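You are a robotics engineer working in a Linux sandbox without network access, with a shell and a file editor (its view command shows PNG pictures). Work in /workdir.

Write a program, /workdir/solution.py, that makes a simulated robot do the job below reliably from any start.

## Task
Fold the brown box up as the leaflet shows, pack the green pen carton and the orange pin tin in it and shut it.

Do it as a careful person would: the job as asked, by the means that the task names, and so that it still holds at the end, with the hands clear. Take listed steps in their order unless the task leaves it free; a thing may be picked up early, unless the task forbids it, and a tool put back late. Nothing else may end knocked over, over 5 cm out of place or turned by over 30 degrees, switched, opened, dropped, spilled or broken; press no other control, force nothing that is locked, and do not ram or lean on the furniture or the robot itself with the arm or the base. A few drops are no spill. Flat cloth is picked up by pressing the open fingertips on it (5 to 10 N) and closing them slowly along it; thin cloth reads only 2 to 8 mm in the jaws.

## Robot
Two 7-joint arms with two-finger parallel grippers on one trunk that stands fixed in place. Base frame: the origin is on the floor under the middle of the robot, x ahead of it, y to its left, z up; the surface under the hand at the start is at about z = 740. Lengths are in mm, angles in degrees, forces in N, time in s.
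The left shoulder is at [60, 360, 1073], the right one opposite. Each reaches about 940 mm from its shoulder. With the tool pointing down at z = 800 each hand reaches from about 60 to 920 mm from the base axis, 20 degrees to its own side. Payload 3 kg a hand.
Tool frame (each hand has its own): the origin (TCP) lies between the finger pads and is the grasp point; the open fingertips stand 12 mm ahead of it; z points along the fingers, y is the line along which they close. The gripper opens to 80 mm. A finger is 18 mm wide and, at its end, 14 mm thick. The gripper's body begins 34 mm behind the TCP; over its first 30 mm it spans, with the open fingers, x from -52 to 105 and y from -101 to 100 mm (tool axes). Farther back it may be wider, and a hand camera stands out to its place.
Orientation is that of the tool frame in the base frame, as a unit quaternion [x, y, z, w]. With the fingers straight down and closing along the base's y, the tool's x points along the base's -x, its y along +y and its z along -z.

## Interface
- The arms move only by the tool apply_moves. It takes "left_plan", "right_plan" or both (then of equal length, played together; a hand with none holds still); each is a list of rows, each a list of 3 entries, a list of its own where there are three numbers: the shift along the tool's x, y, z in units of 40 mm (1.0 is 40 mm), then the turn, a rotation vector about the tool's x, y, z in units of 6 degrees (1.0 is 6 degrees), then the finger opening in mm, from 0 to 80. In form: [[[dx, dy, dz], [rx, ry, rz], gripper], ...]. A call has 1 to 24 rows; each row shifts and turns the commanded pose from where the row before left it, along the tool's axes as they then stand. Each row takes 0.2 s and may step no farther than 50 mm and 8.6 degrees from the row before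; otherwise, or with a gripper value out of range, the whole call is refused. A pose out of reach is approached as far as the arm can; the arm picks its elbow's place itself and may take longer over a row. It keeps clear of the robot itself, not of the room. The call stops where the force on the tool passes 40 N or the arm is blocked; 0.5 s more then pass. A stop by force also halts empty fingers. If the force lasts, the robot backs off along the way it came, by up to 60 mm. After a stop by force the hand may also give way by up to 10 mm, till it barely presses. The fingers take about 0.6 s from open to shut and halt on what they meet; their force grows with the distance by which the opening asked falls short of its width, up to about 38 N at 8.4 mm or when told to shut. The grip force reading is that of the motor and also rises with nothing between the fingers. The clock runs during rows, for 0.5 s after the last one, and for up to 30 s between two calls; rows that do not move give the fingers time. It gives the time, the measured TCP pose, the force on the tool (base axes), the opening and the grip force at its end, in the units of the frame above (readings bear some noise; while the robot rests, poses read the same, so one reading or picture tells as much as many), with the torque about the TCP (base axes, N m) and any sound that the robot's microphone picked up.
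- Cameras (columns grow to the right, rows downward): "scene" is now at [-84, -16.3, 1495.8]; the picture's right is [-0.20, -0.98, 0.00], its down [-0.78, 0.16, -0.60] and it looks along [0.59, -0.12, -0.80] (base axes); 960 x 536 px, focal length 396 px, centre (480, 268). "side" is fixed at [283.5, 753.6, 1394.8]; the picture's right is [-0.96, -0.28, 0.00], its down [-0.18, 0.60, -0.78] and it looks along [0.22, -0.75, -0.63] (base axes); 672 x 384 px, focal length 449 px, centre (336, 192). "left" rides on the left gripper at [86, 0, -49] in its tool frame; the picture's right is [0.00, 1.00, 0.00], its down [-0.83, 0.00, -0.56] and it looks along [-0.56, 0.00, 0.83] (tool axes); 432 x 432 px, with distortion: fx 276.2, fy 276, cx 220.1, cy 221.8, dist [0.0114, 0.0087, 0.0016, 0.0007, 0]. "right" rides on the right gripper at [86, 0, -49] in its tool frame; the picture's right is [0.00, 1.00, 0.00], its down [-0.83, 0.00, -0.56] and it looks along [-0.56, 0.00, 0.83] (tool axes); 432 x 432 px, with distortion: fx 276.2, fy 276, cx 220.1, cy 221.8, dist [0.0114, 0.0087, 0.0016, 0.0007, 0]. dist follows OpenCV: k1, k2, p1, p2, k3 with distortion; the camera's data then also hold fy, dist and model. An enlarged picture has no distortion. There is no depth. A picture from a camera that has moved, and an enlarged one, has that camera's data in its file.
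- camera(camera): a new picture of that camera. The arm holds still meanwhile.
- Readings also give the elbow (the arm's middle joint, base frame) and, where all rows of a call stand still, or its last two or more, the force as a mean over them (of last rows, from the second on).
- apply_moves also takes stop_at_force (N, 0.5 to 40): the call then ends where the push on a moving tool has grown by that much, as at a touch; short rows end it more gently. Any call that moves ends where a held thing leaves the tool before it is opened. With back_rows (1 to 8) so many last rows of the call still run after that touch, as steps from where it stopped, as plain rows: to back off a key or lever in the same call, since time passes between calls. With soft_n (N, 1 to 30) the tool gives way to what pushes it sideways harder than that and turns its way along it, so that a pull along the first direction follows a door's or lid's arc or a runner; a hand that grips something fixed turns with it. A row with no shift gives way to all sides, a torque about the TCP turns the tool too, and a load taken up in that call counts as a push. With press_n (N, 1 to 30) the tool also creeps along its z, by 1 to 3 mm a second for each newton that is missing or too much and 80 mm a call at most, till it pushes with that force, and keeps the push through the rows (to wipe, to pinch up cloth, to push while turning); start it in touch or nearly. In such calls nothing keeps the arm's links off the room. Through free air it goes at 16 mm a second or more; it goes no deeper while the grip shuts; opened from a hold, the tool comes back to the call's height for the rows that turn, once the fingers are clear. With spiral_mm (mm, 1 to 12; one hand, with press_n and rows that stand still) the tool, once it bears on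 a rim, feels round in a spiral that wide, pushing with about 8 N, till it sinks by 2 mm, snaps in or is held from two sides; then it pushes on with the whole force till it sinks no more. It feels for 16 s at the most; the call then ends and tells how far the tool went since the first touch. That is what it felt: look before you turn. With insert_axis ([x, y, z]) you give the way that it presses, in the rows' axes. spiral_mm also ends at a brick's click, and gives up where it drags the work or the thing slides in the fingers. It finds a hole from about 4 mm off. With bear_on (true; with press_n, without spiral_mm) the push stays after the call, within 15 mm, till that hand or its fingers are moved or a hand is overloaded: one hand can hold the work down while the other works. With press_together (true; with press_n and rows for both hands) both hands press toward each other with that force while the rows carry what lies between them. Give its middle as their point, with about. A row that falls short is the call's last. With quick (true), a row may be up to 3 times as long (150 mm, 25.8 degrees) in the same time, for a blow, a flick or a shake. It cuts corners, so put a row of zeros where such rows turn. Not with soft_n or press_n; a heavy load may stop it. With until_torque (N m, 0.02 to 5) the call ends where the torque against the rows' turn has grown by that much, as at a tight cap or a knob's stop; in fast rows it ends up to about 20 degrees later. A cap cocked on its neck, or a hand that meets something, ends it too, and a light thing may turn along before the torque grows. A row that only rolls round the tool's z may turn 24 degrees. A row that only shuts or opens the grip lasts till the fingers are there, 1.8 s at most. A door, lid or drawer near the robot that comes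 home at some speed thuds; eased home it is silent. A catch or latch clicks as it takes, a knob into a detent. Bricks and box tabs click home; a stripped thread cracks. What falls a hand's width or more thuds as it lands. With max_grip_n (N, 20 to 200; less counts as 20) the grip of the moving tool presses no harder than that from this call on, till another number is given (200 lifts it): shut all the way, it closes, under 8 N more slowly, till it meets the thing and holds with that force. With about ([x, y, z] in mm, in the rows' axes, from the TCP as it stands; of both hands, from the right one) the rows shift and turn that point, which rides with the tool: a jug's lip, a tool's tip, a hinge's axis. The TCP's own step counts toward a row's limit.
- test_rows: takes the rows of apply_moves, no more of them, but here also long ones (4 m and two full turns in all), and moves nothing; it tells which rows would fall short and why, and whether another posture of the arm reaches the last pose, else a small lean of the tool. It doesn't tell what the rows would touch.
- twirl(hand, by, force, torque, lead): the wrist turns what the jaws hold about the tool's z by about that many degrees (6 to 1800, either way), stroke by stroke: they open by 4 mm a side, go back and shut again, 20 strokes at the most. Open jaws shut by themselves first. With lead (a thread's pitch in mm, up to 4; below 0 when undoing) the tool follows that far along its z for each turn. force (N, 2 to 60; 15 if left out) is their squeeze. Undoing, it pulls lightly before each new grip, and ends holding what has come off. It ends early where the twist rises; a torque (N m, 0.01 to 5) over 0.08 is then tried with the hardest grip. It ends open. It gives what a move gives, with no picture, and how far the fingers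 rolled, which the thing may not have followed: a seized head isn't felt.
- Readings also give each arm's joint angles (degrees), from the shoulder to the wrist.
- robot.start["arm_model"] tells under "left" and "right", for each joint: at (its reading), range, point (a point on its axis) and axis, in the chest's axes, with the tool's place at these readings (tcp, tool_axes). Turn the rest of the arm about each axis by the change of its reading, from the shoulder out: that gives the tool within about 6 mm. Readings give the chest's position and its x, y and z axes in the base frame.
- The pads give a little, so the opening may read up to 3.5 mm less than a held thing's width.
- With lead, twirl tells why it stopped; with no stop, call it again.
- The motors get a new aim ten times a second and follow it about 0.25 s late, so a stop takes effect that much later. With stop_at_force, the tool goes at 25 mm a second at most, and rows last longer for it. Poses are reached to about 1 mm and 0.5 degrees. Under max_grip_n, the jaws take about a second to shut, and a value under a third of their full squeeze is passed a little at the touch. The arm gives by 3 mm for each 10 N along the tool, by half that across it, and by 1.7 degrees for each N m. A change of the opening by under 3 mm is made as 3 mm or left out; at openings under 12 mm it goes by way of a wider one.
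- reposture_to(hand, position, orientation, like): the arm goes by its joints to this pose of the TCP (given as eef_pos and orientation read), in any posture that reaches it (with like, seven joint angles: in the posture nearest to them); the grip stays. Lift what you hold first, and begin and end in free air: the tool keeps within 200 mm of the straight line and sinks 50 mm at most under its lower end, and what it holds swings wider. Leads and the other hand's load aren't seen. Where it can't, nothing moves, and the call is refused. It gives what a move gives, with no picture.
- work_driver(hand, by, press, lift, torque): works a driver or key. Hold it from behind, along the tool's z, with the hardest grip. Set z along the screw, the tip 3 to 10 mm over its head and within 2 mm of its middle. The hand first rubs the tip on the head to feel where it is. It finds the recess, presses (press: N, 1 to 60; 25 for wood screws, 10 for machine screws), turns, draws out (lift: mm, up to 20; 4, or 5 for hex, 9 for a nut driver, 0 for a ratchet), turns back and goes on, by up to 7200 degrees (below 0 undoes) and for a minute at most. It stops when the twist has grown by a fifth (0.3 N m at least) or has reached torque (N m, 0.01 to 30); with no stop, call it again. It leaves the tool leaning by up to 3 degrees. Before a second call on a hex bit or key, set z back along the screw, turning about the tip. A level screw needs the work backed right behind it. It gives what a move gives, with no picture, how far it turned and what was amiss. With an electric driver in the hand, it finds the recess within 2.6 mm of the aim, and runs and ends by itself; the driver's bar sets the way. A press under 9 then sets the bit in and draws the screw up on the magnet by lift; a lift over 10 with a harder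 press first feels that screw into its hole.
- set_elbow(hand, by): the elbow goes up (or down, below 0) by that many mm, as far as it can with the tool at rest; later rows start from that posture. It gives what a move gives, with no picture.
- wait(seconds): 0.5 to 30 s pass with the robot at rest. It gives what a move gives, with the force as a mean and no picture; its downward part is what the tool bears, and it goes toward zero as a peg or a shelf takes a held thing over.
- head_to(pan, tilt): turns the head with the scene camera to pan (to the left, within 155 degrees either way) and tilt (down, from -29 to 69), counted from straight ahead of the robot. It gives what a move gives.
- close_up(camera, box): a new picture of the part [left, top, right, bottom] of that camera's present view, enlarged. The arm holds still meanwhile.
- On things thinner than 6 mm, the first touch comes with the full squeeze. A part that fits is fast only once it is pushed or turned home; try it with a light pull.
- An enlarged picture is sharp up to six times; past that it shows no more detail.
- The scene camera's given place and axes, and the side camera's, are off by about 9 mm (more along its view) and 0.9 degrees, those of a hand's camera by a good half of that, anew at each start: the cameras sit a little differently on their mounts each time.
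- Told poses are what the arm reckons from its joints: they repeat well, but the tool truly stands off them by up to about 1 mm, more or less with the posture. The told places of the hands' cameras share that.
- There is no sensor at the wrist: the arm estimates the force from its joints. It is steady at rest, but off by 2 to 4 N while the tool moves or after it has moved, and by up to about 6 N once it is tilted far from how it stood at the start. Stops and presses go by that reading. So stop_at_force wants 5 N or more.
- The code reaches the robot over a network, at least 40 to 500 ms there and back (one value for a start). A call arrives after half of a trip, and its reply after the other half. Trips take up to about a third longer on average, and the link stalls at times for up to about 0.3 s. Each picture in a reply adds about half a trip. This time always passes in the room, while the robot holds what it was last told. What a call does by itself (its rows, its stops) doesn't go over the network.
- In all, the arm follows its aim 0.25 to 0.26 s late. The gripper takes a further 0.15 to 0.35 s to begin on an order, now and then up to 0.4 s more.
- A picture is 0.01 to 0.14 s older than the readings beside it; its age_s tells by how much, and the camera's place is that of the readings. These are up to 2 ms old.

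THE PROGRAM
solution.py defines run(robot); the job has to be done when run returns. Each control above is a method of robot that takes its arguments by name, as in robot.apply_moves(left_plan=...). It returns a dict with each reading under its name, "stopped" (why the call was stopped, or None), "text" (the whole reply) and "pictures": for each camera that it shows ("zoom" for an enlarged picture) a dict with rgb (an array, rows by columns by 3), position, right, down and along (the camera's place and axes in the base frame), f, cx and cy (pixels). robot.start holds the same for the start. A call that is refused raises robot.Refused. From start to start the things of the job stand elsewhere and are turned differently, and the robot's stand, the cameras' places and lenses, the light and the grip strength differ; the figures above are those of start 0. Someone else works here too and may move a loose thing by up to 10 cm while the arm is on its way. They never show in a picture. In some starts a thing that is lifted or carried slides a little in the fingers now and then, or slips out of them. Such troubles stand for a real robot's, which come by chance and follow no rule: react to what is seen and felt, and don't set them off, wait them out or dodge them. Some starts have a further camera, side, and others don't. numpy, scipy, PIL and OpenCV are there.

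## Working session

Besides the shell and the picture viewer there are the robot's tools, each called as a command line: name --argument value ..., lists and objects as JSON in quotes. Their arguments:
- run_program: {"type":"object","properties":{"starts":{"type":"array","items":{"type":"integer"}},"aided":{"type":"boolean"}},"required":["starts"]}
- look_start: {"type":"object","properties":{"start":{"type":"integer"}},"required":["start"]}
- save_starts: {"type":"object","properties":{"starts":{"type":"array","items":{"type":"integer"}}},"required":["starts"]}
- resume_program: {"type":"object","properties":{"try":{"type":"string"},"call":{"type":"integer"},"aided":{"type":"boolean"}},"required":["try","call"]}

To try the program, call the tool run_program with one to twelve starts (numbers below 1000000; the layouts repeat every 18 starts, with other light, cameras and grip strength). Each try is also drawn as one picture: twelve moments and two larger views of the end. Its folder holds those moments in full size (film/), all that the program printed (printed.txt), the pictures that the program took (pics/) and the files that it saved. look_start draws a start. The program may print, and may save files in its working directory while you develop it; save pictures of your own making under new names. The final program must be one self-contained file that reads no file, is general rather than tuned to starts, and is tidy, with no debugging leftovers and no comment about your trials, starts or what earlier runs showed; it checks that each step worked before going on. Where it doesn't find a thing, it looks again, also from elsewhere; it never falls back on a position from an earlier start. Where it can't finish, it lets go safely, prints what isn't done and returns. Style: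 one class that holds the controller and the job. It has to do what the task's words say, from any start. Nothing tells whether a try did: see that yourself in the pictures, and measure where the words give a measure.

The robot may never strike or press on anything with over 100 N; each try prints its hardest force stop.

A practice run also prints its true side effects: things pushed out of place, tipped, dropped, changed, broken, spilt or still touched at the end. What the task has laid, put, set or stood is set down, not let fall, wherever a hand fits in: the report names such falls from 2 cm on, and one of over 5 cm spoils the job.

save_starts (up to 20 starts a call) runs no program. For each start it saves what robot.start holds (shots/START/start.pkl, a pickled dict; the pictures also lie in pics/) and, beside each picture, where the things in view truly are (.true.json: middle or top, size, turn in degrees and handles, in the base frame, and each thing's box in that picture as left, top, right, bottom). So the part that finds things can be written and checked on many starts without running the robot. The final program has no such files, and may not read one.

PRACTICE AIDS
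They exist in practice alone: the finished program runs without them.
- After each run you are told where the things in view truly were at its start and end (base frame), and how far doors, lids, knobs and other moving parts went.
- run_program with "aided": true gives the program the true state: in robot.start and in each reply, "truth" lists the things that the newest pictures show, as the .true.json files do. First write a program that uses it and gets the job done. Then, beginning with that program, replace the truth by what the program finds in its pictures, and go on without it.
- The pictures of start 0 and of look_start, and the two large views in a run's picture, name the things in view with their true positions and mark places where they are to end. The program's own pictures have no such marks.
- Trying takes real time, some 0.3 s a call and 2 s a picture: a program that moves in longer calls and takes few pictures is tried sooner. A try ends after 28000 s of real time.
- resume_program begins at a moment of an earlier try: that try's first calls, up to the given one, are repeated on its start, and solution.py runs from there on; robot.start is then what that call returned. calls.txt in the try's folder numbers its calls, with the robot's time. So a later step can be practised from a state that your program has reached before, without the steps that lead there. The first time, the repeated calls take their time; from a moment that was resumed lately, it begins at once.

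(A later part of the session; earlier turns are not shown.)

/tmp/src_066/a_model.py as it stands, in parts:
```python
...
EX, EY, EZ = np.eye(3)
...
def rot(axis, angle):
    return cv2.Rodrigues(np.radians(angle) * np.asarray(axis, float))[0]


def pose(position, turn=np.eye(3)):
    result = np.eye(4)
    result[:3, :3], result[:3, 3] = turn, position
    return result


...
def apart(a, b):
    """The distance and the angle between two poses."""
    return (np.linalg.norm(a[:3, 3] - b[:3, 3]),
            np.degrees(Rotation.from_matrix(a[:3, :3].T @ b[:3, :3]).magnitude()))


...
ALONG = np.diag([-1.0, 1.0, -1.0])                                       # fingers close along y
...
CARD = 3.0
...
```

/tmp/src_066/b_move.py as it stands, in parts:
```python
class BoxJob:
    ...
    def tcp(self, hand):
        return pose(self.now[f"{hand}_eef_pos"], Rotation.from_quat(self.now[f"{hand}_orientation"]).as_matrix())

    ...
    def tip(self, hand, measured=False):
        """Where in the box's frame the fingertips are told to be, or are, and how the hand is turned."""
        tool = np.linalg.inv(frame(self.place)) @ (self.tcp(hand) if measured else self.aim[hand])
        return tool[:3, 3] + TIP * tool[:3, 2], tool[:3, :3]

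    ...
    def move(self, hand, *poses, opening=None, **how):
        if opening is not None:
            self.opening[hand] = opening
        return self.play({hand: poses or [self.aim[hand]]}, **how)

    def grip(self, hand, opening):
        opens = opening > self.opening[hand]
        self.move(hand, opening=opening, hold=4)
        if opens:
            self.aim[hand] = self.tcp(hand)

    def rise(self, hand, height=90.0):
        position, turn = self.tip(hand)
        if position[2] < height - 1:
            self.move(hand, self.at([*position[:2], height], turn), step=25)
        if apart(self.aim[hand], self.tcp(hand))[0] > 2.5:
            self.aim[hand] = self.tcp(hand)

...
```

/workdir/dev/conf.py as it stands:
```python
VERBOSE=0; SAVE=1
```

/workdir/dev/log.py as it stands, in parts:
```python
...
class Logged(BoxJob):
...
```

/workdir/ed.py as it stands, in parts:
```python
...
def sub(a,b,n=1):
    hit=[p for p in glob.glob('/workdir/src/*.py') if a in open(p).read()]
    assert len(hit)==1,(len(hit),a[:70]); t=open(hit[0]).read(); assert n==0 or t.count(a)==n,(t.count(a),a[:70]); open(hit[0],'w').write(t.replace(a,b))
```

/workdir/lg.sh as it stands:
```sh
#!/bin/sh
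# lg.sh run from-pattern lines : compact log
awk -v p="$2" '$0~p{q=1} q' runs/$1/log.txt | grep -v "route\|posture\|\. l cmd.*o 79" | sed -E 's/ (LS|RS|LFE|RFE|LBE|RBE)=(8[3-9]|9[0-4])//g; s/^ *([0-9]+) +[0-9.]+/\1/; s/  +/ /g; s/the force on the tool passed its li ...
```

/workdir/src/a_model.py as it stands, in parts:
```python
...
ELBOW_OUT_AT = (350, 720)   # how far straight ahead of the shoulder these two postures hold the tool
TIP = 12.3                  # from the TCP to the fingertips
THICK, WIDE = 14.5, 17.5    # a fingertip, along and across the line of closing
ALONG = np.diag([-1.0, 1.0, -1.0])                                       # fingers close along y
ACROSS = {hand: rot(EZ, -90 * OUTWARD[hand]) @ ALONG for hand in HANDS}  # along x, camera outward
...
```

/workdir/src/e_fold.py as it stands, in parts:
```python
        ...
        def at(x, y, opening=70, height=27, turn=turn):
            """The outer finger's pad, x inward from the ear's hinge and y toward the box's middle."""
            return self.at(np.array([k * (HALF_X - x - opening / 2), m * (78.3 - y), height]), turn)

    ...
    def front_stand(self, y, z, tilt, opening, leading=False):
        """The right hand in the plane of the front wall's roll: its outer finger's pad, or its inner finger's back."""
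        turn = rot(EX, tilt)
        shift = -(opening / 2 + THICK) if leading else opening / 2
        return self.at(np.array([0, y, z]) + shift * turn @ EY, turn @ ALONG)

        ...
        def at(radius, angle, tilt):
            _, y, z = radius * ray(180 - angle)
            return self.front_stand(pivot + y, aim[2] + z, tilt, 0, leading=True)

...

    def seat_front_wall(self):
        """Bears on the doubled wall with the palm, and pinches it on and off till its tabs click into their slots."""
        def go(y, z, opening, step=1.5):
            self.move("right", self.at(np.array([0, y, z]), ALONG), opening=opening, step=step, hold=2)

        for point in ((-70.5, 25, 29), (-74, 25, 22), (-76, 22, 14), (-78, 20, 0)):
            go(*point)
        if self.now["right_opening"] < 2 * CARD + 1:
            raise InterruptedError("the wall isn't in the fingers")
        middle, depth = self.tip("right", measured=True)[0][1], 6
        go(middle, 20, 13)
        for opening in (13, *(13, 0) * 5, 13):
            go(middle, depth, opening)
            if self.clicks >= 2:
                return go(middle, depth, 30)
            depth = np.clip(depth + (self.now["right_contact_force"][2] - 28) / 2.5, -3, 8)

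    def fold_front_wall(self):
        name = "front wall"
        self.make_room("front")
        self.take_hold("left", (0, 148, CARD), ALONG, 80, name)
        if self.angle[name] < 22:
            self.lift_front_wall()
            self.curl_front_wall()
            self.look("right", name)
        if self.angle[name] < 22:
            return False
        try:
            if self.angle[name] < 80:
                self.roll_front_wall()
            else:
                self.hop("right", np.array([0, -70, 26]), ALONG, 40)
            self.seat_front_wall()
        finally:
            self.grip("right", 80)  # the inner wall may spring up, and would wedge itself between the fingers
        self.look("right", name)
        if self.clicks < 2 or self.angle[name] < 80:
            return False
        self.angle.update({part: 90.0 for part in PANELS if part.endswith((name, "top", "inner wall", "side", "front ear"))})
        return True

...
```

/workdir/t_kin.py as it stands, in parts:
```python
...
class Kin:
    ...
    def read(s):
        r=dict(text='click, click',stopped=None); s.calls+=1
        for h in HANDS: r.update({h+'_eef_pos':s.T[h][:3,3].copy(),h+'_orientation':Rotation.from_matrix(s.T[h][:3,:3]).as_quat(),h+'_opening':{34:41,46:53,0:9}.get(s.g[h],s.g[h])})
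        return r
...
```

```bash
cd /workdir && cat t_f3.py; cat t_f4.py; wc -l sim.py; sed -n 1,200p sim.py
```

```text
from t_loc import *
def trial(side=85,ear=90,pre=None,err=0,seat=True,**k):
    A={**{f'{x} side':side for x in SIDES},**{f'{x} front ear':ear for x in SIDES}}
    if pre: A.update(zip(('front wall','wall top','inner wall'),pre))
    r=sim.Local(500,80,0,angles=A,kin=False,**k); j=L(r); j.working={'left','right'}; j.quiet=True; j.sync()
    j.hold('left',np.array([0,148,CARD]),ALONG); j.sync(); j.place=j.place+(0,err,0); o=[]; stops=[0]; old=r.run; peak=[0,0,0]
    def ang(): return [round(np.degrees(r.d.joint(n).qpos[0])) for n in('front wall','wall top','inner wall','left front ear','left side')]
    def run(*a,**kk):
        x=old(*a,**kk); q=ang(); stops[0]+=bool(x); peak[:]=np.maximum(peak,[np.linalg.norm(r.F['right']),q[3],q[0]]).round().astype(int).tolist(); return x
    r.run=run
    def note(t): o.append('%s %d/%d/%d e%d s%d'%(t,*ang())+' F%d E%d W%d;'%tuple(peak)); peak[:]=0,0,0
    try:
        if not pre:
            j.lift_front_wall(); j.curl_front_wall(); j.rise('right'); note('curl'); j.sync(); j.place=j.place+(0,err,0)
        j.roll_front_wall(); note('roll')
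        if seat: j.seat_front_wall(); j.rise('right'); note('seat')
    except InterruptedError as e: note('STOP '+str(e)[:9])
    print(side,pre,err,k or '',*o,'clicks',j.clicks,'stops',stops[0],flush=True); return r
def go(k): trial(**k)
if __name__=='__main__':
    from multiprocessing import Pool
    Pool(2).map(go,eval(sys.argv[1]),1)
from t_loc import *
def trial(side=90,ear=90,pre=None,err=0,seat=True,show='roll',**k):
    A={**{f'{x} side':side for x in SIDES},**{f'{x} front ear':ear for x in SIDES}}
    A.update(zip(('front wall','wall top','inner wall'),pre))
    r=sim.Local(500,80,0,angles=A,kin=False,**k); j=L(r); j.working={'left','right'}; j.quiet=True; j.sync()
    j.hold('left',np.array([0,148,CARD]),ALONG); j.sync(); j.place=j.place+(0,err,0)
    j.quiet=show!='roll'; r.film=1.0*(show=='roll'); r.f0=-int(r.d.time)-2
    j.roll_front_wall(); r.film=0
    if show=='seat': j.quiet=False; j.seat_front_wall()
    return r
r=trial(**eval(sys.argv[1]))
F=r.frames; F=F[-16:] if len(sys.argv)<3 else eval('F['+sys.argv[2]+']')
sim.draw(F,'m0.png',views=((180,0),),centre=(0,-85,55),scale=1.5,size=(270,200),cols=4)
159 sim.py
"""Own rough model of the blank and two floating hands, for designing motions."""
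import numpy as np, mujoco, cv2
from scipy.spatial.transform import Rotation as Rot
from scipy.spatial import ConvexHull
exec(open('/workdir/dev/lib0.py').read().split('class Dev')[0]); exec(open('/workdir/dev/kin.py').read())
def rect(x0,x1,y0,y1): return [(x0,y0),(x1,y0),(x1,y1),(x0,y1)]
PAN={'floor':(None,None,None,0,[rect(-91.5,91.5,-73,81.5),rect(-91.5,91.5,-81.5,-77.5),rect(-32.5,32.5,-77.5,-73),rect(69,91.5,-77.5,-73),rect(-91.5,-69,-77.5,-73)]),
 'front wall':('floor',(0,-81.5),(-1,0),186,[rect(-93,93,-136.6,-81.5)]),
 'wall top':('front wall',(0,-136.6),(-1,0),178,[rect(-89,89,-143.4,-136.6)]),
 'inner wall':('wall top',(0,-143.4),(-1,0),174,[rect(-87,87,-196.3,-143.4),rect(34,68,-199.3,-196.3),rect(-68,-34,-199.3,-196.3)]),
 'back wall':('floor',(0,81.5),(1,0),183,[rect(-91.5,91.5,81.5,136.6)]),
 'lid':('back wall',(0,136.6),(1,0),174,[rect(-87,87,136.6,289.7)]),
 'lid flap':('lid',(0,289.7),(1,0),164,[[(-82,289.7),(82,289.7),(70.5,335.5),(-70.5,335.5)]])}
for n,g in(('left',-1),('right',1)):
    PAN[n+' side']=('floor',(g*91.5,0),(0,-g),157,[rect(g*91.5,g*146.7,-78.3,78.3)])
    for m,k in(('front',-1),('back',1)):
        PAN[f'{n} {m} ear']=(n+' side',(g*120,k*78.3),(k,0),70,[[(g*x,k*y) for x,y in[(94.5,78.3),(145,78.3),(145,117),(135,137),(94.5,137)]]])
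    PAN[n+' lid wing']=('lid',(g*87,200),(0,-g),139,[[(g*x,y) for x,y in[(87,142),(100,145),(112,152),(123,164),(130,178),(134.5,193),(134.5,263),(87,281)]]])
def boxv(x0,x1,y0,y1,z0,z1): return [(x,y,z) for x in(x0,x1) for y in(y0,y1) for z in(z0,z1)]
HAND={'body':boxv(-21,21,-100,100,-34,-35)+boxv(-32,32,-101,101,-60,-100),'blk':boxv(-52,-30,-15,15,-44,-95),
 'cam':[(89,y,-41.5) for y in(-13,13)]+[(105,y,-61) for y in(-13,13)]+[(68,y,-56) for y in(-13,13)]+[(84,y,-76) for y in(-13,13)],
 'wrist':[(44*np.cos(a),44*np.sin(a),z) for a in np.arange(8)*np.pi/4 for z in(-100,-230)]}
FING={'tip':boxv(-8.75,8.75,0,14.5,-5,12.3),'shank':boxv(-8.75,8.75,1.5,14.5,-5,-5.1)+boxv(-10.5,10.5,4,26,-33,-34)}
class Refused(Exception): pass
class Local:
    Refused=Refused
    def __init__(s,x=500,y=80,yaw=0,mu=.5,muf=1.15,mut=.4,k=4.0,angles=None,kin=True,goods=((402,-390,144),(562,-385,0)),latch=True):
        s.meshes={}; s.kin=kin; s.latch=latch
        def geom(name,V,**a):
            V=np.array(V,float)/1000; V=V[ConvexHull(V).vertices]; s.meshes[name]=V
            lo,hi=V.min(0),V.max(0); at=' '.join(f'{k}="{v}"' for k,v in a.items())
            if len(V)==8 and all(np.all((np.abs(V[:,i]-lo[i])<1e-9)|(np.abs(V[:,i]-hi[i])<1e-9)) for i in range(3)):
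                return f'<geom name="{name}" type="box" pos="{" ".join(map(str,(lo+hi)/2))}" size="{" ".join(map(str,(hi-lo)/2))}" {at}/>'
            assets.append(f'<mesh name="{name}" vertex="{" ".join(map(str,V.ravel()))}"/>'); return f'<geom name="{name}" type="mesh" mesh="{name}" {at}/>'
        assets=[]
        def body(n):
            par,pv,ax,L,polys=PAN[n]
            t=f'<body name="{n}"'+(f' pos="{x/1000} {y/1000} .7415" euler="0 0 {yaw}"><freejoint/>' if par is None else f'><joint name="{n}" pos="{pv[0]/1000} {pv[1]/1000} 0" axis="{ax[0]} {ax[1]} 0" range="-100 172" stiffness="{k*L/1000}" damping="{k*L/1000*.03}" armature="2e-5" frictionloss="1e-5" solreffriction=".002 1" solimpfriction=".9999 .9999 .001"/>')
            for i,p in enumerate(polys): t+=geom(f'{n}:{i}',[(a,b,z) for a,b in p for z in(-1.5,1.5)],density=165,friction=f'{mu} 0 0')
            return t+''.join(body(c) for c in PAN if PAN[c][0]==n)+'</body>'
        w=body('floor'); act=''; eq=''
        s.cmd={'left':pose([533,156,980],DOWN),'right':pose([535,-237,1013],DOWN)}
        s.j={'left':np.array([16.2,1.2,7.1,131.6,-.1,47.1,23.7]),'right':np.array([9.1,-5.6,5.3,134.3,.7,51.3,14.])}
        for h in HANDS:
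            w+=f'<body name="{h}" gravcomp="1" pos="{" ".join(map(str,s.cmd[h][:3,3]/1000))}" quat="0 0 1 0"><freejoint name="{h}"/><inertial pos="0 0 0" mass="3" diaginertia=".03 .03 .03"/>'
            for n,V in HAND.items(): w+=geom(f'{h}/{n}',V,friction=f'{muf} 0 0')
            for f,g in(('p',1),('m',-1)):
                w+=f'<body gravcomp="1"><joint name="{h}{f}" type="slide" axis="0 {g} 0" range="0 .04" damping="150" armature="1"/>'
                for n,V in FING.items(): w+=geom(f'{h}/{n}{f}',np.array(V)*[1,g,1],mass=.02,friction=f'{muf} 0 0',contype=2 if h=='left' else 4,conaffinity=5 if h=='left' else 3)
                w+='</body>'; act+=f'<position joint="{h}{f}" kp="9000" forcerange="-35 35"/>'
            w+='</body>'; eq+=f'<joint joint1="{h}p" joint2="{h}m" solref=".004 1"/>'
        for (n,V,m),(gx,gy,ga) in zip((('green pen carton',boxv(-70,70,-21,21,-9,9),.04),('orange pin tin',[(27*np.cos(a),27*np.sin(a),z) for a in np.arange(16)*np.pi/8 for z in(-9,9)],.04)),goods):
            w+=f'<body name="{n}" pos="{gx/1000} {gy/1000} .749" euler="0 0 {ga}"><freejoint/>'+geom(n,V,mass=m,friction='.5 0 0')+'</body>'
        xml=f'<mujoco><option timestep=".001" integrator="implicitfast" cone="elliptic" impratio="10"/><default><geom solref=".004 1" solimp=".95 .99 .001"/></default><asset>{"".join(assets)}</asset><worldbody><geom name="table" type="plane" size="2 2 .1" pos="0 0 .74" friction="{mut} 0 0"/>{w}</worldbody><actuator>{act}</actuator><equality>{eq}</equality></mujoco>'
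        s.m=m=mujoco.MjModel.from_xml_string(xml); s.d=d=mujoco.MjData(m)
        s.names=[n for n in PAN if n!='floor']; s.qa=np.array([m.joint(n).qposadr[0] for n in s.names]); s.da=np.array([m.joint(n).dofadr[0] for n in s.names]); s.k0=np.array([m.joint(n).stiffness[0] for n in s.names])
        s.ja=np.array([m.joint(n).id for n in s.names]); s.amax=np.array([(angles or {}).get(n,0)/.62+6 for n in s.names])
        for n,a in (angles or {}).items(): d.qpos[m.joint(n).qposadr[0]]=np.radians(a); m.qpos_spring[m.joint(n).qposadr[0]]=np.radians(a)/1.113
        s.grip={h:80. for h in HANDS}; s.aim=dict(s.cmd); s.F={h:np.zeros(3) for h in HANDS}
        for h in HANDS: d.qpos[m.joint(h+'p').qposadr[0]]=d.qpos[m.joint(h+'m').qposadr[0]]=.04
        s.hb={h:(m.body(h).id,m.joint(h).qposadr[0],m.joint(h).dofadr[0]) for h in HANDS}
        s.gb={n:m.geom(n).bodyid[0] for n in s.meshes}; s.hull={n:ConvexHull(V) for n,V in s.meshes.items()}
        s.frames=[]; s.touch={}; s.minclear=(999,); s.warn=set(); s.clicked=False
        mujoco.mj_forward(m,d); s.run(.1); s.start=s.read()
    def at(s,h):
        q=s.d.qpos[s.hb[h][1]:][:7]; return pose(q[:3]*1000,Rot.from_quat(q[[4,5,6,3]]).as_matrix())
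    def run(s,T,to=None,stop=None):
        m,d=s.m,s.d; n=int(round(T/.004)); A=dict(s.aim); to=to or {}
        W={h:Rot.from_matrix(A[h][:3,:3].T@to[h][:3,:3]).as_rotvec() if h in to else np.zeros(3) for h in HANDS}
        Q={h:Rot.from_matrix(A[h][:3,:3]).as_quat()[[3,0,1,2]] for h in HANDS}; e=np.zeros(3); f6=np.zeros(6)
        for i in range(n):
            u=(i+1)/n
            for k,h in enumerate(HANDS):
                b,qa,va=s.hb[h]; p=A[h][:3,3]+(to[h][:3,3]-A[h][:3,3])*u if h in to else A[h][:3,3]
                v=(to[h][:3,3]-A[h][:3,3])/1000/T if h in to else 0
                q=Q[h].copy(); mujoco.mju_quatIntegrate(q,W[h],u); mujoco.mju_subQuat(e,q,d.qpos[qa+3:qa+7])
                F=2600*(p/1000-d.qpos[qa:qa+3]); s.F[h]=-F
                d.qfrc_applied[va:va+3]=F+150*(v-d.qvel[va:va+3]); d.qfrc_applied[va+3:va+6]=34*e+1.8*(W[h]/T-d.qvel[va+3:va+6])
                d.ctrl[2*k:2*k+2]+=np.clip(s.grip[h]/2000-d.ctrl[2*k],-.0003,.0003) if d.time>0 else .04
            mujoco.mj_step(m,d,4)
            a=np.degrees(d.qpos[s.qa]); r=np.degrees(m.qpos_spring[s.qa])
            for bound,tau in((8+.5*np.abs(a),.1),(5.3+.44*np.abs(a),3.)): r+=(np.clip(r,a-bound,a+bound)-r)*.004/tau
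            s.amax=np.maximum(s.amax,np.abs(a)); kk=s.k0*16/np.maximum(16,8+.5*s.amax)*(1+.0015*s.amax); m.jnt_stiffness[s.ja]=kk; m.dof_damping[s.da]=kk*.03
            m.qpos_spring[s.qa]=np.radians(r); m.dof_frictionloss[s.da]=kk*np.radians(np.abs(r))*.113+1e-5
            if s.latch and not s.clicked and np.all(np.abs(a[:3]-90)<[5,11,12]) and abs(a[:3].sum()-270)<2:
                s.clicked=True; s.heard='heard: click, click'
            if s.clicked:
                m.qpos_spring[s.qa[:3]]=np.pi/2
                m.jnt_stiffness[s.ja[:3]]=5; m.dof_damping[s.da[:3]]=.05
            if i%10==0:
                for c in range(d.ncon):
                    g=sorted(m.geom(x).name for x in d.contact[c].geom); t=[x for x in g if '/' in x]
                    if t and(len(t)==2 or 'tip' not in t[0]):
                        mujoco.mj_contactForce(m,d,c,f6); key=' x '.join(x.split(':')[0] for x in g); s.touch[key]=max(s.touch.get(key,0),round(float(f6[0]),1))
            if any(np.linalg.norm(s.F[h]-(stop[1][h] if stop else 0))>(stop[0] if stop else 40) for h in to):
                for h in HANDS: s.aim[h]=s.cmd[h]=s.at(h)
                return True
        s.aim.update(to)
    def read(s,stopped=None):
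        d,m=s.d,s.m; r={'t':d.time,'stopped':stopped,'text':(stopped or '')+s.heard,'pictures':{}}
        s.heard=''
        for h in HANDS:
            T=s.at(h); r.update({h+'_eef_pos':T[:3,3].round(1).tolist(),h+'_orientation':Rot.from_matrix(T[:3,:3]).as_quat().tolist(),h+'_contact_force':s.F[h].round(1).tolist(),h+'_opening':round(2000*d.qpos[m.joint(h+'p').qposadr[0]],1),h+'_gripper_force':round(-d.actuator_force[0 if h=='left' else 2],1),h+'_joint angles':s.j[h].round(1).tolist()})
        r['truth']=[]
        for n,b in(('brown box','floor'),('green pen carton',)*2,('orange pin tin',)*2):
            R=d.body(b).xmat.reshape(3,3); r['truth'].append(dict(name=n,centre=(d.body(b).xpos*1000).round().tolist(),yaw=round(np.degrees(np.arctan2(R[1,0],R[0,0]))),tilt=round(np.degrees(np.arccos(min(1,R[2,2]))))))
        r['truth']+=[dict(name='brown box '+n,now=round(float(np.degrees(d.qpos[a])),1)) for n,a in zip(s.names,s.qa)]
        return r
    def track(s):
        if not s.kin: return
        for h in HANDS:
            s.j[h],ok=ik(h,s.cmd[h],s.j[h],8)
            if not ok: s.warn.add(h+' out of reach')
            mg=np.minimum(s.j[h]-LIM[:,0],LIM[:,1]-s.j[h])
            if mg.min()<4: s.warn.add(f'{h} joint {mg.argmin()+1} at limit')
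        s.minclear=min(s.minclear,clear(s.j['left'],s.j['right']))
    def apply_moves(s,left_plan=None,right_plan=None,stop_at_force=None,**k):
        P={h:p for h,p in(('left',left_plan),('right',right_plan)) if p}; stop=(stop_at_force,dict(s.F)) if stop_at_force else None
        for i in range(len(next(iter(P.values())))):
            T=.2
            for h,p in P.items():
                sh,tu,g=p[i]; sh=np.array(sh)*40; assert np.linalg.norm(sh)<=50 and np.linalg.norm(tu)*6<=(24 if abs(tu[0])+abs(tu[1])+np.abs(sh).sum()<1e-3 else 8.6) and 0<=g<=80
                s.cmd[h]=s.cmd[h]@pose(sh,Rot.from_rotvec(np.array(tu)*6,degrees=True).as_matrix()); s.grip[h]=g
                if stop: T=max(T,np.linalg.norm(sh)/25)
            s.track()
            if s.run(T,{h:s.cmd[h] for h in P},stop): s.run(.5); return s.read('stopped: force')
            if s.film and int(s.d.time/s.film)>len(s.frames)-s.f0: s.snap()
        s.run(.7); return s.read()
    film=0; f0=0; heard=''
    def wait(s,seconds): s.run(seconds); return s.read()
    def reposture_to(s,hand,position,orientation,like=None):
        T=pose(position,Rot.from_quat(orientation).as_matrix()); s.cmd[hand]=T; s.run(2.5,{hand:T}); s.run(.5)
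        s.j[hand]=ik(hand,T,like if like is not None else s.j[hand])[0]; return s.read()
    def report(s):
        if s.touch or s.warn or s.minclear[0]<15: print('      touches',s.touch,s.warn or '','clear %.0f'%s.minclear[0],*s.minclear[1:])
        s.touch={}; s.warn=set(); s.minclear=(999,)
    def snap(s,tag=''):
        d=s.d; fl=d.body('floor'); R=fl.xmat.reshape(3,3); B=pose(fl.xpos*1000,rot(EZ,np.degrees(np.arctan2(R[1,0],R[0,0])))); tris=[]
        for n,V in s.meshes.items():
            if 'wrist' in n: continue
            b=s.gb[n]; Rb=d.xmat[b].reshape(3,3); Wd=(V@Rb.T*1000+d.xpos[b]*1000-B[:3,3])@B[:3,:3]; H=s.hull[n]
            col=(200,150,150) if n.startswith('left/') else (150,150,210) if n.startswith('right/') else (60,140,40) if 'green' in n else (30,120,240) if 'orange' in n else (60,170,210) if 'ear' in n or 'wing' in n else (100,150,190)
            N=H.equations[:,:3]@Rb.T@B[:3,:3]
            for t,nn in zip(H.simplices,N): tris.append((Wd[t],nn,col,'/' in n))
        s.frames.append((f'{d.time:.1f} {tag}',tris))
def draw(frames,file,views=((-125,35),),centre=(0,0,50),scale=.8,size=(330,250),cols=4):
    ims=[]
    for tag,tris in frames:
        for az,el in views:
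            e=np.array([np.cos(np.radians(az))*np.cos(np.radians(el)),np.sin(np.radians(az))*np.cos(np.radians(el)),np.sin(np.radians(el))]); r=np.cross(EZ,e); r/=np.linalg.norm(r); u=np.cross(e,r)
            im=np.full((size[1],size[0],3),255,np.uint8); zb=np.full(im.shape[:2],-1e9); yy,xx=np.mgrid[:size[1],:size[0]]; hand=np.zeros_like(im); hz=zb.copy()
            for V,n,col,ish in tris:
                if n@e<.01: continue
                V=V-centre; P=np.c_[V@r*scale+size[0]/2,size[1]/2-V@u*scale]; mk=np.zeros(zb.shape,np.uint8); cv2.fillConvexPoly(mk,(P*8).astype(np.int32),1,shift=3); mk=mk>0
                z=np.clip((n@V[0]-(n@r)*(xx[mk]-size[0]/2)/scale-(n@u)*(size[1]/2-yy[mk])/scale)/(n@e),(V@e).min(),(V@e).max())
                Z,I=(hz,hand) if ish else (zb,im); w=z>Z[mk]; Z[yy[mk][w],xx[mk][w]]=z[w]; I[yy[mk][w],xx[mk][w]]=np.array(col)*(.65+.35*n@np.array([-.35,-.55,.75]))
            f=hz>zb; im[f]=(im[f]*.35+hand[f]*.65); cv2.putText(im,tag,(3,12),0,.4,(0,0,0)); im[-1]=0; im[:,-1]=0; ims.append(im)
    ims+=[ims[0]*0]*(-len(ims)%cols)
    cv2.imwrite(file,np.vstack([np.hstack(ims[i:i+cols]) for i in range(0,len(ims),cols)]))
```

```bash
cd /workdir && for s in 10 5 ; do echo "--- $s"; ./lg.sh 066_start$s "==== 5" 200 110 | awk '/==== 6/{exit} {print}' | grep -v "\. r cmd.*[ -][0-9]\.\] o\|held thing"; done
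```

```text
--- 10
145 ==== 5 rolling the front wall over them
146 > hold left [ 0. 148. 3.] 80
152 match right True est [502.2 118.9 0.6] LBE=-24 RBE=-18 | err [0.6 0.7 0.1]
152 > lift_front_wall
152 > push_edge right [ -0. -196.3 -0. ] [-0. -1. -0.] 3.4
156 = (array([ 0. , -205.7, 0.1]), np.float64(4.260609088158219))
157 ~ FW=27 IW=14 WT=19 
159 ~ FW=9 IW=0 WT=6 
159 > curl_front_wall
162 ~ FW=12 IW=16 WT=57 
164 ~ FW=88 IW=10 WT=38 [503. 119. 1. 2.]
166 ~ FW=46 WT=32 [503. 119. 1. 0.]
169 match right True est [503.6 120.6 0.8] FW=48 WT=11 IW=31 LBE=-24 RBE=-18 | err [0.8 1.4 0.1] IW=8 WT=32
169 > roll_front_wall
171 ~ FW=70 
172 ~ FW=88 WT=35 
174 ~ FW=90 WT=46 
175 ~ IW=18 WT=63 
176 ~ WT=90 
177 ~ IW=29 WT=98 
178 ~ IW=38 
178 > seat_front_wall
180 ~ IW=48 
181 ~ IW=60 
182 ~ IW=70 WT=92 
183 . r cmd [ 0. -78. 20.] off [-0.1 2.5 5.5] a0.9 F [-2. 3. 12.] o 18.9 g25
184 ~ IW=74 WT=88 
184 . r cmd [ 0. -75.5 20. ] off [-0.1 0.3 5.5] a1.0 F [-3. -3. 14.] o 18.5 g24
185 STOP row 10 (right hand): LIMIT at 41 N ( [[-2.0, 1.0, 4.0], [-1.0, -2.0, 3.0]]
186 ~ IW=87 WT=79 
186 . r cmd [ 0. -75.5 6. ] off [ 1.9 1.6 13.4] a0.6 F [-1. -8. 30.] o 18.2 g20
187 . r cmd [ 0. -75.5 6.8] off [ 1.9 1.6 12.5] a0.6 F [-1. -7. 28.] o 18.0 g19
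188 ~ IW=93 WT=75 
188 . r cmd [ 0. -75.5 6.7] off [ 2.1 0.9 12.6] a0.8 F [ 0. -8. 29.] o 16.3 g29
189 ~ IW=100 WT=72 
189 . r cmd [ 0. -75.5 6.9] off [1.6 0.3 6.5] a0.7 F [ 2. -6. 17.] o 15.8 g11
190 ~ IW=104 [504. 121. 1. 0.]
190 . r cmd [ 0. -75.5 2.5] off [ 1.4 -0.9 10.6] a0.5 F [ -3. -10. 26.] o 13.8 g29
191 . r cmd [ 0. -75.5 1.7] off [ 1.6 -0.7 11.4] a0.6 F [ -4. -12. 28.] o 14.1 g3
192 . r cmd [ 0. -75.5 1.6] off [ 1.6 -1. 11.5] a0.7 F [ -0. -13. 30.] o 13.4 g29
193 . r cmd [ 0. -75.5 2.6] off [ 1.6 -1.1 10.5] a0.7 F [ -1. -12. 26.] o 13.3 g29
194 . r cmd [ 0. -75.5 2. ] off [ 1.6 -1.2 11.1] a0.7 F [ -1. -12. 27.] o 12.9 g28
195 . r cmd [ 0. -75.5 1.5] off [ 1.6 -0.9 11.6] a0.7 F [ 0. -11. 28.] o 13.8 g2
196 . r cmd [ 0. -75.5 1.7] off [ 1.6 -1.2 11.4] a0.8 F [ -0. -14. 28.] o 12.8 g29
197 . r cmd [ 0. -75.5 1.5] off [ 1.7 -0.9 11.6] a0.7 F [ -2. -13. 29.] o 13.6 g2
198 . r cmd [ 0. -75.5 1.5] off [ 1.6 -0.5 11.6] a0.7 F [ -1. -10. 28.] o 80.1 g0
201 match right True est [504.5 121.5 1. ] FW=90 WT=39 IW=117 LBE=-24 RBE=-18 | err [0.7 1. 0.2] WT=71 IW=103
201 => False est [504.5 121.5 1. ] FW=90 WT=39 IW=117 LBE=-24 RBE=-18 | err [0.7 1. 0.2] WT=71 IW=103
201 ==== 5 rolling the front wall over them
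202 ~ FW=53 IW=61 WT=54 
202 > hold left [ 0. 148. 3.] 80
208 match right True est [503.7 120.3 1. ] FW=52 WT=29 IW=86 LBE=-23 RBE=-18 | err [ 0.5 -0.1 0.1] IW=61 WT=54
208 > roll_front_wall
209 ~ 
212 ~ FW=68 
213 ~ BW=3 FW=81 [503. 120. 1. 3.]
215 ~ BW=0 FW=84 WT=58 [503. 120. 1. 0.]
216 STOP row 3 (left hand): LIMIT at 40 N (th [[-1.0, 1.0, 1.0], [-2.0, -1.0, 0.0]]
217 ~ IW=77 WT=63 [504. 124. 1. 0.]
218 ~ FW=87 IW=81 WT=66 
218 > seat_front_wall
219 ~ IW=88 
220 ~ IW=94 WT=72 
221 ~ IW=98 
222 STOP row 3 (left hand): LIMIT at 40 N (th [[-2.0, 2.0, -0.0], [-1.0, 0.0, -0.0]]
223 ~ FW=90 IW=109 [504. 122. 1. 0.]
224 ~ IW=100 
225 . r cmd [ -0. -76.5 6. ] off [1.3 2.4 7.3] a0.6 F [-3. -3. 16.] o 14.8 g8
226 . r cmd [ -0. -76.5 1.2] off [ 1.5 2.5 12. ] a0.7 F [-7. -6. 28.] o 14.8 g8
227 . r cmd [ -0. -76.5 1. ] off [ 1.6 2.4 12.2] a0.9 F [-8. -7. 31.] o 14.3 g25
228 . r cmd [ -0. -76.5 2.2] off [ 1.8 2.5 11. ] a1.1 F [-7. -4. 24.] o 14.5 g7
229 . r cmd [ -0. -76.5 0.7] off [ 1.9 2.3 12.5] a1.0 F [-8. -6. 30.] o 13.8 g30
230 ! heard: click, click
230 ~ IW=91 WT=88 
230 . r cmd [ -0. -76.5 1.4] off [ 2.3 2.3 10. ] a0.9 F [-1. -6. 21.] o 13.1 g0
235 match right True est [505.2 123.7 1.4] FW=90 WT=39 IW=117 LBE=-24 RBE=-18 | err [0.6 1.1 0.1] WT=88 IW=91
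235 => True est [505.2 123.7 1.4] FW=90 WT=90 IW=90 LBE=-24 RBE=-18 | err [0.6 1.1 0.1] 
--- 5
133 ==== 5 rolling the front wall over them
134 > hold left [ 0. 148. 3.] 80
137 . l cmd [ -0. 148. 0.7] off [-0.2 -0.1 2.4] a0.2 F [-3. 4. 9.] o 80.0 g0
138 . l cmd [ -0. 148. -3.4] off [-0.2 -0.1 6.4] a0.2 F [-5. 5. 18.] o 80.0 g0
140 match right True est [458. 18.7 -0.5] LBE=-19 RBE=-15 | err [-0.4 0.2 -0. ] 
140 > lift_front_wall
140 > push_edge right [ -0. -196.3 -0. ] [-0. -1. -0.] 3.4
144 = (array([ 0. , -205.7, 0.1]), np.float64(3.857344085249906))
145 ~ FW=30 IW=13 WT=14 
147 ~ FW=11 IW=1 WT=1 
147 > curl_front_wall
150 ~ FW=4 IW=92 WT=20 
152 ~ FW=73 IW=71 WT=12 
154 ~ FW=37 IW=53 WT=8 
157 match right True est [459.2 21. -0.4] FW=35 WT=16 IW=46 LBE=-19 RBE=-15 | err [-0. 1.5 0.1] IW=53 WT=8
157 > roll_front_wall
159 ~ FW=63 IW=57 
160 ~ FW=81 IW=62 
162 ~ FW=87 
163 ~ IW=78 WT=12 
164 ~ FW=90 IW=100 WT=17 
165 ~ IW=117 
166 ~ IW=125 
166 > seat_front_wall
167 ~ IW=128 WT=21 
168 ~ WT=29 
169 ~ IW=124 WT=44 
170 ~ WT=56 
171 ~ WT=52 
172 ~ IW=109 WT=66 
172 . r cmd [ -0. -79.9 6. ] off [0.1 1.6 7.8] a0.5 F [-2. -0. 22.] o 13.3 g2
173 ~ IW=105 WT=70 
173 . r cmd [ -0. -79.9 3.4] off [ 0.2 1.6 10. ] a0.5 F [-3. -2. 26.] o 13.3 g2
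174 . r cmd [ -0. -79.9 2.8] off [ 0.1 0.7 10.6] a0.7 F [-4. -4. 27.] o 11.5 g27
175 ~ IW=102 
175 . r cmd [ -0. -79.9 2.4] off [ 0.3 2.4 10.8] a0.9 F [-0. -1. 27.] o 14.6 g10
176 ~ IW=104 
176 . r cmd [ -0. -79.9 2.2] off [ 0.3 1.2 11.3] a0.5 F [-4. -4. 27.] o 12.7 g30
177 ~ IW=107 [460. 19. 0. 0.]
177 . r cmd [ -0. -79.9 1.8] off [ 0.5 0.6 11.7] a0.9 F [-2. -5. 30.] o 13.3 g0
178 STOP row 1 (right hand): LIMIT at 40 N (t [[1.0, 1.0, 1.0], [1.0, -0.0, 1.0]]
179 ~ IW=112 
179 . r cmd [ -0. -79.9 2.5] off [ 1.4 0.2 11.3] a0.5 F [ 2. -7. 30.] o 9.0 g30
180 ~ IW=105 
180 . r cmd [ -0. -79.9 3.4] off [ 1.2 2. 10.1] a1.2 F [ 1. -3. 25.] o 13.9 g3
181 ~ IW=108 
181 . r cmd [ -0. -79.9 2.2] off [ 1.2 0.8 11.1] a0.7 F [ 1. -8. 32.] o 10.5 g30
182 . r cmd [ -0. -79.9 3.6] off [1. 1.6 9.8] a1.0 F [ 3. -4. 26.] o 13.3 g0
183 . r cmd [ -0. -79.9 2.6] off [ 1.1 0.6 10.7] a0.7 F [ 2. -7. 28.] o 9.9 g30
184 . r cmd [ -0. -79.9 2.8] off [ 0.8 0.7 10.6] a1.1 F [ 2. -5. 28.] o 13.0 g0
185 ~ IW=82 WT=51 
186 ~ FW=52 IW=74 WT=40 
188 match right True est [460. 19.4 -0.4] FW=52 WT=25 IW=76 LBE=-19 RBE=-15 | err [0.2 0. 0.1] WT=39
188 => False est [460. 19.4 -0.4] FW=52 WT=25 IW=76 LBE=-19 RBE=-15 | err [0.2 0. 0.1] WT=39
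188 ==== 5 rolling the front wall over them
189 > hold left [ 0. 148. 3.] 80
192 . l cmd [ -0. 148. 0.7] off [-0.1 0.2 2.6] a0.1 F [0. 2. 9.] o 80.0 g0
193 . l cmd [ -0. 148. -3.2] off [-0.1 0.2 6.3] a0.2 F [-2. 4. 21.] o 80.0 g0
195 match right True est [460.2 19.5 -0.4] FW=52 WT=26 IW=77 LBE=-19 RBE=-15 | err [0.5 0.1 0.1] WT=39
195 > roll_front_wall
196 ~ 
199 ~ FW=68 
200 ~ FW=84 
202 ~ IW=79 WT=42 
203 ~ FW=87 IW=90 WT=47 
204 ~ IW=95 WT=49 
204 > seat_front_wall
205 ~ IW=100 
206 ~ IW=109 WT=52 
207 ~ FW=90 IW=116 WT=55 
208 ~ IW=120 WT=59 
210 ~ IW=108 WT=69 
210 . r cmd [ -0. -78.6 6. ] off [0.4 0.8 7.5] a0.6 F [-1. -3. 20.] o 12.7 g0
211 . r cmd [ -0. -78.6 2.8] off [ 0.5 0.9 10.6] a0.7 F [-0. -4. 28.] o 12.7 g0
212 STOP row 1 (right hand): LIMIT at 40 N (t [[0.0, 1.0, 2.0], [1.0, 0.0, -1.0]]
213 ~ WT=72 
213 . r cmd [ 0. -78.6 2.7] off [ 1.3 -0.3 10.5] a0.5 F [ 1. -8. 28.] o 9.0 g30
214 ! heard: click, click
214 ~ IW=98 WT=81 
214 . r cmd [ 0. -78.6 2.8] off [1.2 1.3 9.2] a1.1 F [ 3. -4. 21.] o 13.0 g0
219 match right True est [461.1 19.7 -0.4] FW=90 WT=39 IW=117 LBE=-19 RBE=-15 | err [0.4 0.6 0.1] WT=81 IW=98
219 => True est [461.1 19.7 -0.4] FW=90 WT=90 IW=90 LBE=-19 RBE=-15 | err [0.4 0.6 0.1] WT=81 IW=98
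```

```bash
cd /workdir && cat > dev/seat.py <<'EOF'

PLACES_=[(459.2,21.0,-0.4),(492.3,-65.0,-7.0),(542.2,68,-5.7),(498.9,129.3,-18.6),(503.6,120.6,0.8),(501.2,-112.7,-0.8)]
def run(robot):
    global VERBOSE
    VERBOSE=1
    j=Logged(robot); j.working={'left','right'}; j.opening={'left':80,'right':35}
    def d(p): j.place=np.array(p); return apart(j.front_stand(-84,26,0,35),j.tcp('right'))[0]
    j.place=np.array(min(PLACES_,key=d))
    j.aim={'left':pose([0,0,-6.4])@j.tcp('left'),'right':j.front_stand(-84,26,0,35)}
    try: j.seat_front_wall(); j.grip('right',80); j.rise('right')
    except Exception: print(traceback.format_exc()[-500:])
EOF
cat > /tmp/e.py <<'EOF'
from ed import sub
import re
t=open('/workdir/src/e_fold.py').read()
a=t.index('    def seat_front_wall'); b=t.index('    def fold_front_wall')
t=t[:a]+'''    def seat_front_wall(self):
        """Bears on the doubled wall with the palm while the inner finger guides its tabs into their slots."""
        def go(y, z, opening, tilt=0):
            turn = rot(EX, -tilt) @ ALONG
            self.move("right", self.at([0, y, z + PALM] + PALM * turn[:, 2], turn), opening=opening, step=1.5, turn=1, hold=2)

        for point in ((-70.5, 25, 29), (-74, 25, 22), (-76, 22, 14), (-78, 20, 0)):
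            go(*point)
        if self.now["right_opening"] < 2 * CARD + 1:
            raise InterruptedError("the wall isn't in the fingers")
        middle, depth = self.tip("right", measured=True)[0][1], 6
        go(middle, 20, 13)
        go(middle, 10, 13)
        go(middle, 10, 13, 4.5)
        for opening, tilt in ((13, 4.5), (13, 4.5), (13, 6), (13, 3), (0, 0), (13, 3), (0, 0), (13, 3)):
            go(middle, depth, opening, tilt)
            if self.clicks >= 2:
                return go(middle, depth, 30, tilt)
            depth = np.clip(depth + (self.now["right_contact_force"][2] - 28) / 2.5, -3, 8)

'''+t[b:]
open('/workdir/src/e_fold.py','w').write(t)
sub('''TIP = 12.3                  # from the TCP to the fingertips
''','''TIP = 12.3                  # from the TCP to the fingertips
PALM = 46.3                 # from the gripper's body to the fingertips
''')
EOF
PYTHONPATH=. python /tmp/e.py && echo "VERBOSE=0; SAVE=0" > dev/conf.py && ./b.sh dev/log.py dev/seat.py
```

```text
(no output)
```

resume_program --try "066_start5" --call 166 --aided true

```text
start 5: the program ran to its end; ended at 393 s after 14 calls; force stops 0; side effects: sbox back is still touched; sbox lid is still touched; picture: runs/067_start5/film.png
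truly, at the start (base frame, mm): brown box middle [493.0, 136.0, 742.0], turned 8.0 degrees; green pen carton middle [496.0, -169.0, 749.0], turned 150.0 degrees; brown box inside top [493.0, 138.0, 743.0], turned 8.0 degrees; orange pin tin middle [679.0, -115.0, 749.0], turned -70.0 degrees; brown box inner wall middle [518.0, -33.0, 742.0], turned to 0.0 degrees (shut 90.0, open 0.0); brown box wall top middle [513.0, -3.0, 742.0], turned to -0.0 degrees (shut 90.0, open 0.0); brown box back wall middle [477.0, 244.0, 742.0], turned to -0.1 degrees (shut 90.0, open 0.0); brown box right back ear middle [595.0, 260.0, 742.0], turned to -0.0 degrees (shut 90.0, open 0.0); brown box right side middle [611.0, 154.0, 742.0], turned to -0.0 degrees (shut 90.0, open 0.0); brown box front wall middle [509.0, 28.0, 742.0], turned to 0.0 degrees (shut 90.0, open 0.0); brown box right front ear middle [626.0, 47.0, 742.0], turned to 0.0 degrees (shut 90.0, open 0.0); brown box lid middle [462.0, 347.0, 742.0], turned to 0.1 degrees (shut 90.0, open 0.0); brown box left front ear middle [391.0, 12.0, 742.0], turned to 0.0 degrees (shut 90.0, open 0.0); brown box right lid wing middle [568.0, 366.0, 742.0], turned to -0.0 degrees (shut 90.0, open 0.0); brown box left back ear middle [359.0, 225.0, 742.0], turned to -0.0 degrees (shut 90.0, open 0.0); brown box left side middle [375.0, 119.0, 742.0], turned to -0.0 degrees (shut 90.0, open 0.0)
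truly, at the end (base frame, mm): brown box middle [460.0, 18.0, 741.0], turned -1.0 degrees; green pen carton middle [768.0, -131.0, 749.0], turned -135.0 degrees; brown box inside top [460.0, 19.0, 743.0], turned -1.0 degrees; orange pin tin middle [679.0, -115.0, 749.0], turned -70.0 degrees; brown box wall top middle [459.0, -61.0, 797.0], turned to 79.5 degrees (shut 90.0, open 0.0); brown box back wall middle [461.0, 127.0, 741.0], turned to -0.0 degrees (shut 90.0, open 0.0); brown box inner wall middle [459.0, -57.0, 771.0], turned to 99.7 degrees (shut 90.0, open 0.0); brown box front wall middle [459.0, -64.0, 769.0], turned to 89.6 degrees (shut 90.0, open 0.0); brown box lid middle [462.0, 231.0, 741.0], turned to 0.0 degrees (shut 90.0, open 0.0); brown box left front ear middle [396.0, -60.0, 770.0], turned to 89.6 degrees (shut 90.0, open 0.0); brown box right front ear middle [522.0, -61.0, 770.0], turned to 89.6 degrees (shut 90.0, open 0.0); brown box right back ear middle [562.0, 123.0, 769.0], turned to -16.6 degrees (shut 90.0, open 0.0); brown box left back ear middle [359.0, 125.0, 769.0], turned to -20.8 degrees (shut 90.0, open 0.0); brown box left lid wing middle [354.0, 236.0, 742.0], turned to 0.2 degrees (shut 90.0, open 0.0); brown box right lid wing middle [571.0, 233.0, 742.0], turned to 1.1 degrees (shut 90.0, open 0.0); brown box left side middle [368.0, 19.0, 769.0], turned to 88.9 degrees (shut 90.0, open 0.0)
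truly, parts that move: brown box inner wall turns from 90 (shut) to 0 (open) degrees: 0 at the start, 0 to 130.7 on the way, 99.7 at the end; brown box wall top turns from 90 (shut) to 0 (open) degrees: -0 at the start, -0 to 80.8 on the way, 79.5 at the end; brown box back wall turns from 90 (shut) to 0 (open) degrees: -0.1 at the start, -0.3 to 2.2 on the way, -0 at the end; brown box right back ear turns from 90 (shut) to 0 (open) degrees: -0 at the start, -37.2 to 0.1 on the way, -16.6 at the end; brown box right side turns from 90 (shut) to 0 (open) degrees: -0 at the start, -0 to 149.2 on the way, 88.9 at the end; brown box front wall turns from 90 (shut) to 0 (open) degrees: 0 at the start, 0 to 90.5 on the way, 89.6 at the end; brown box right front ear turns from 90 (shut) to 0 (open) degrees: 0 at the start, -37.3 to 155.3 on the way, 89.6 at the end; brown box lid turns from 90 (shut) to 0 (open) degrees: 0.1 at the start, 0 to 0.2 on the way, 0 at the end
```

```bash
cd /workdir; r=$(ls runs | tail -1); ./lg.sh $r "seat" 60 110 | grep -v "held thing"
```

```text
0 > seat_front_wall
2 ~ FW=90 IW=131 LBE=-21 RBE=-17 WT=16 [459. 19. -1. 0.]
2 . r cmd [ -0. -70.5 25. ] off [ 0.1 -0.2 0.2] a0.2 F [1. 2. 3.] o 30.1 g1
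4 ~ IW=128 WT=27 
4 . r cmd [ 0. -74. 25.] off [ 0.2 -0.7 1.2] a0.2 F [ 0. -5. 6.] o 22.9 g4
5 ~ WT=40 
5 . r cmd [ -0. -76. 22.] off [ 0.3 -1.9 2.9] a0.5 F [-1. -7. 11.] o 16.1 g10
6 ~ IW=123 WT=54 
6 . r cmd [ 0. -78. 20.] off [ 0.2 -2.9 3. ] a0.6 F [ -3. -14. 12.] o 9.9 g20
7 ~ WT=50 
7 . r cmd [ 0. -80.9 20. ] off [-0.2 1.5 0.2] a0.3 F [-1. 3. 2.] o 13.0 g3
8 ~ IW=116 WT=59 
8 . r cmd [ 0. -80.9 10. ] off [-0. 0.8 4.6] a0.7 F [-0. -1. 12.] o 12.7 g1
9 ~ WT=64 
9 . r cmd [ -0. -84.6 10.1] off [-0.1 1.2 4.1] a0.4 F [-2. -1. 12.] o 13.0 g1
10 ~ IW=106 WT=74 
10 . r cmd [ -0. -84.6 6.1] off [0.2 1.8 7.1] a0.6 F [-2. -2. 19.] o 12.7 g1
11 ! heard: click, click
11 ~ IW=99 WT=81 
11 . r cmd [ -0. -84.6 2.5] off [0.1 2. 9.9] a0.7 F [-3. -3. 26.] o 12.7 g0
12 . r cmd [ -0. -84.6 2.5] off [ 0.3 2.1 10.4] a0.7 F [ 0. -1. -2.] o 29.8 g0 j [-27. 55. 60. 128. -75. 52. 8
13 . r cmd [ -0. -84.6 2.5] off [ 0.6 2.1 10.4] a0.7 F [ 1. -1. -2.] o 79.7 g0 j [-27. 55. 60. 128. -75. 52. 8
14 . r cmd [ 0.6 -82.5 90. ] off [ -0.1 -1.2 -11. ] a0.6 F [ 3. -1. -2.] o 79.7 g0 j [-33. 50. 70. 130. -66. 5
```

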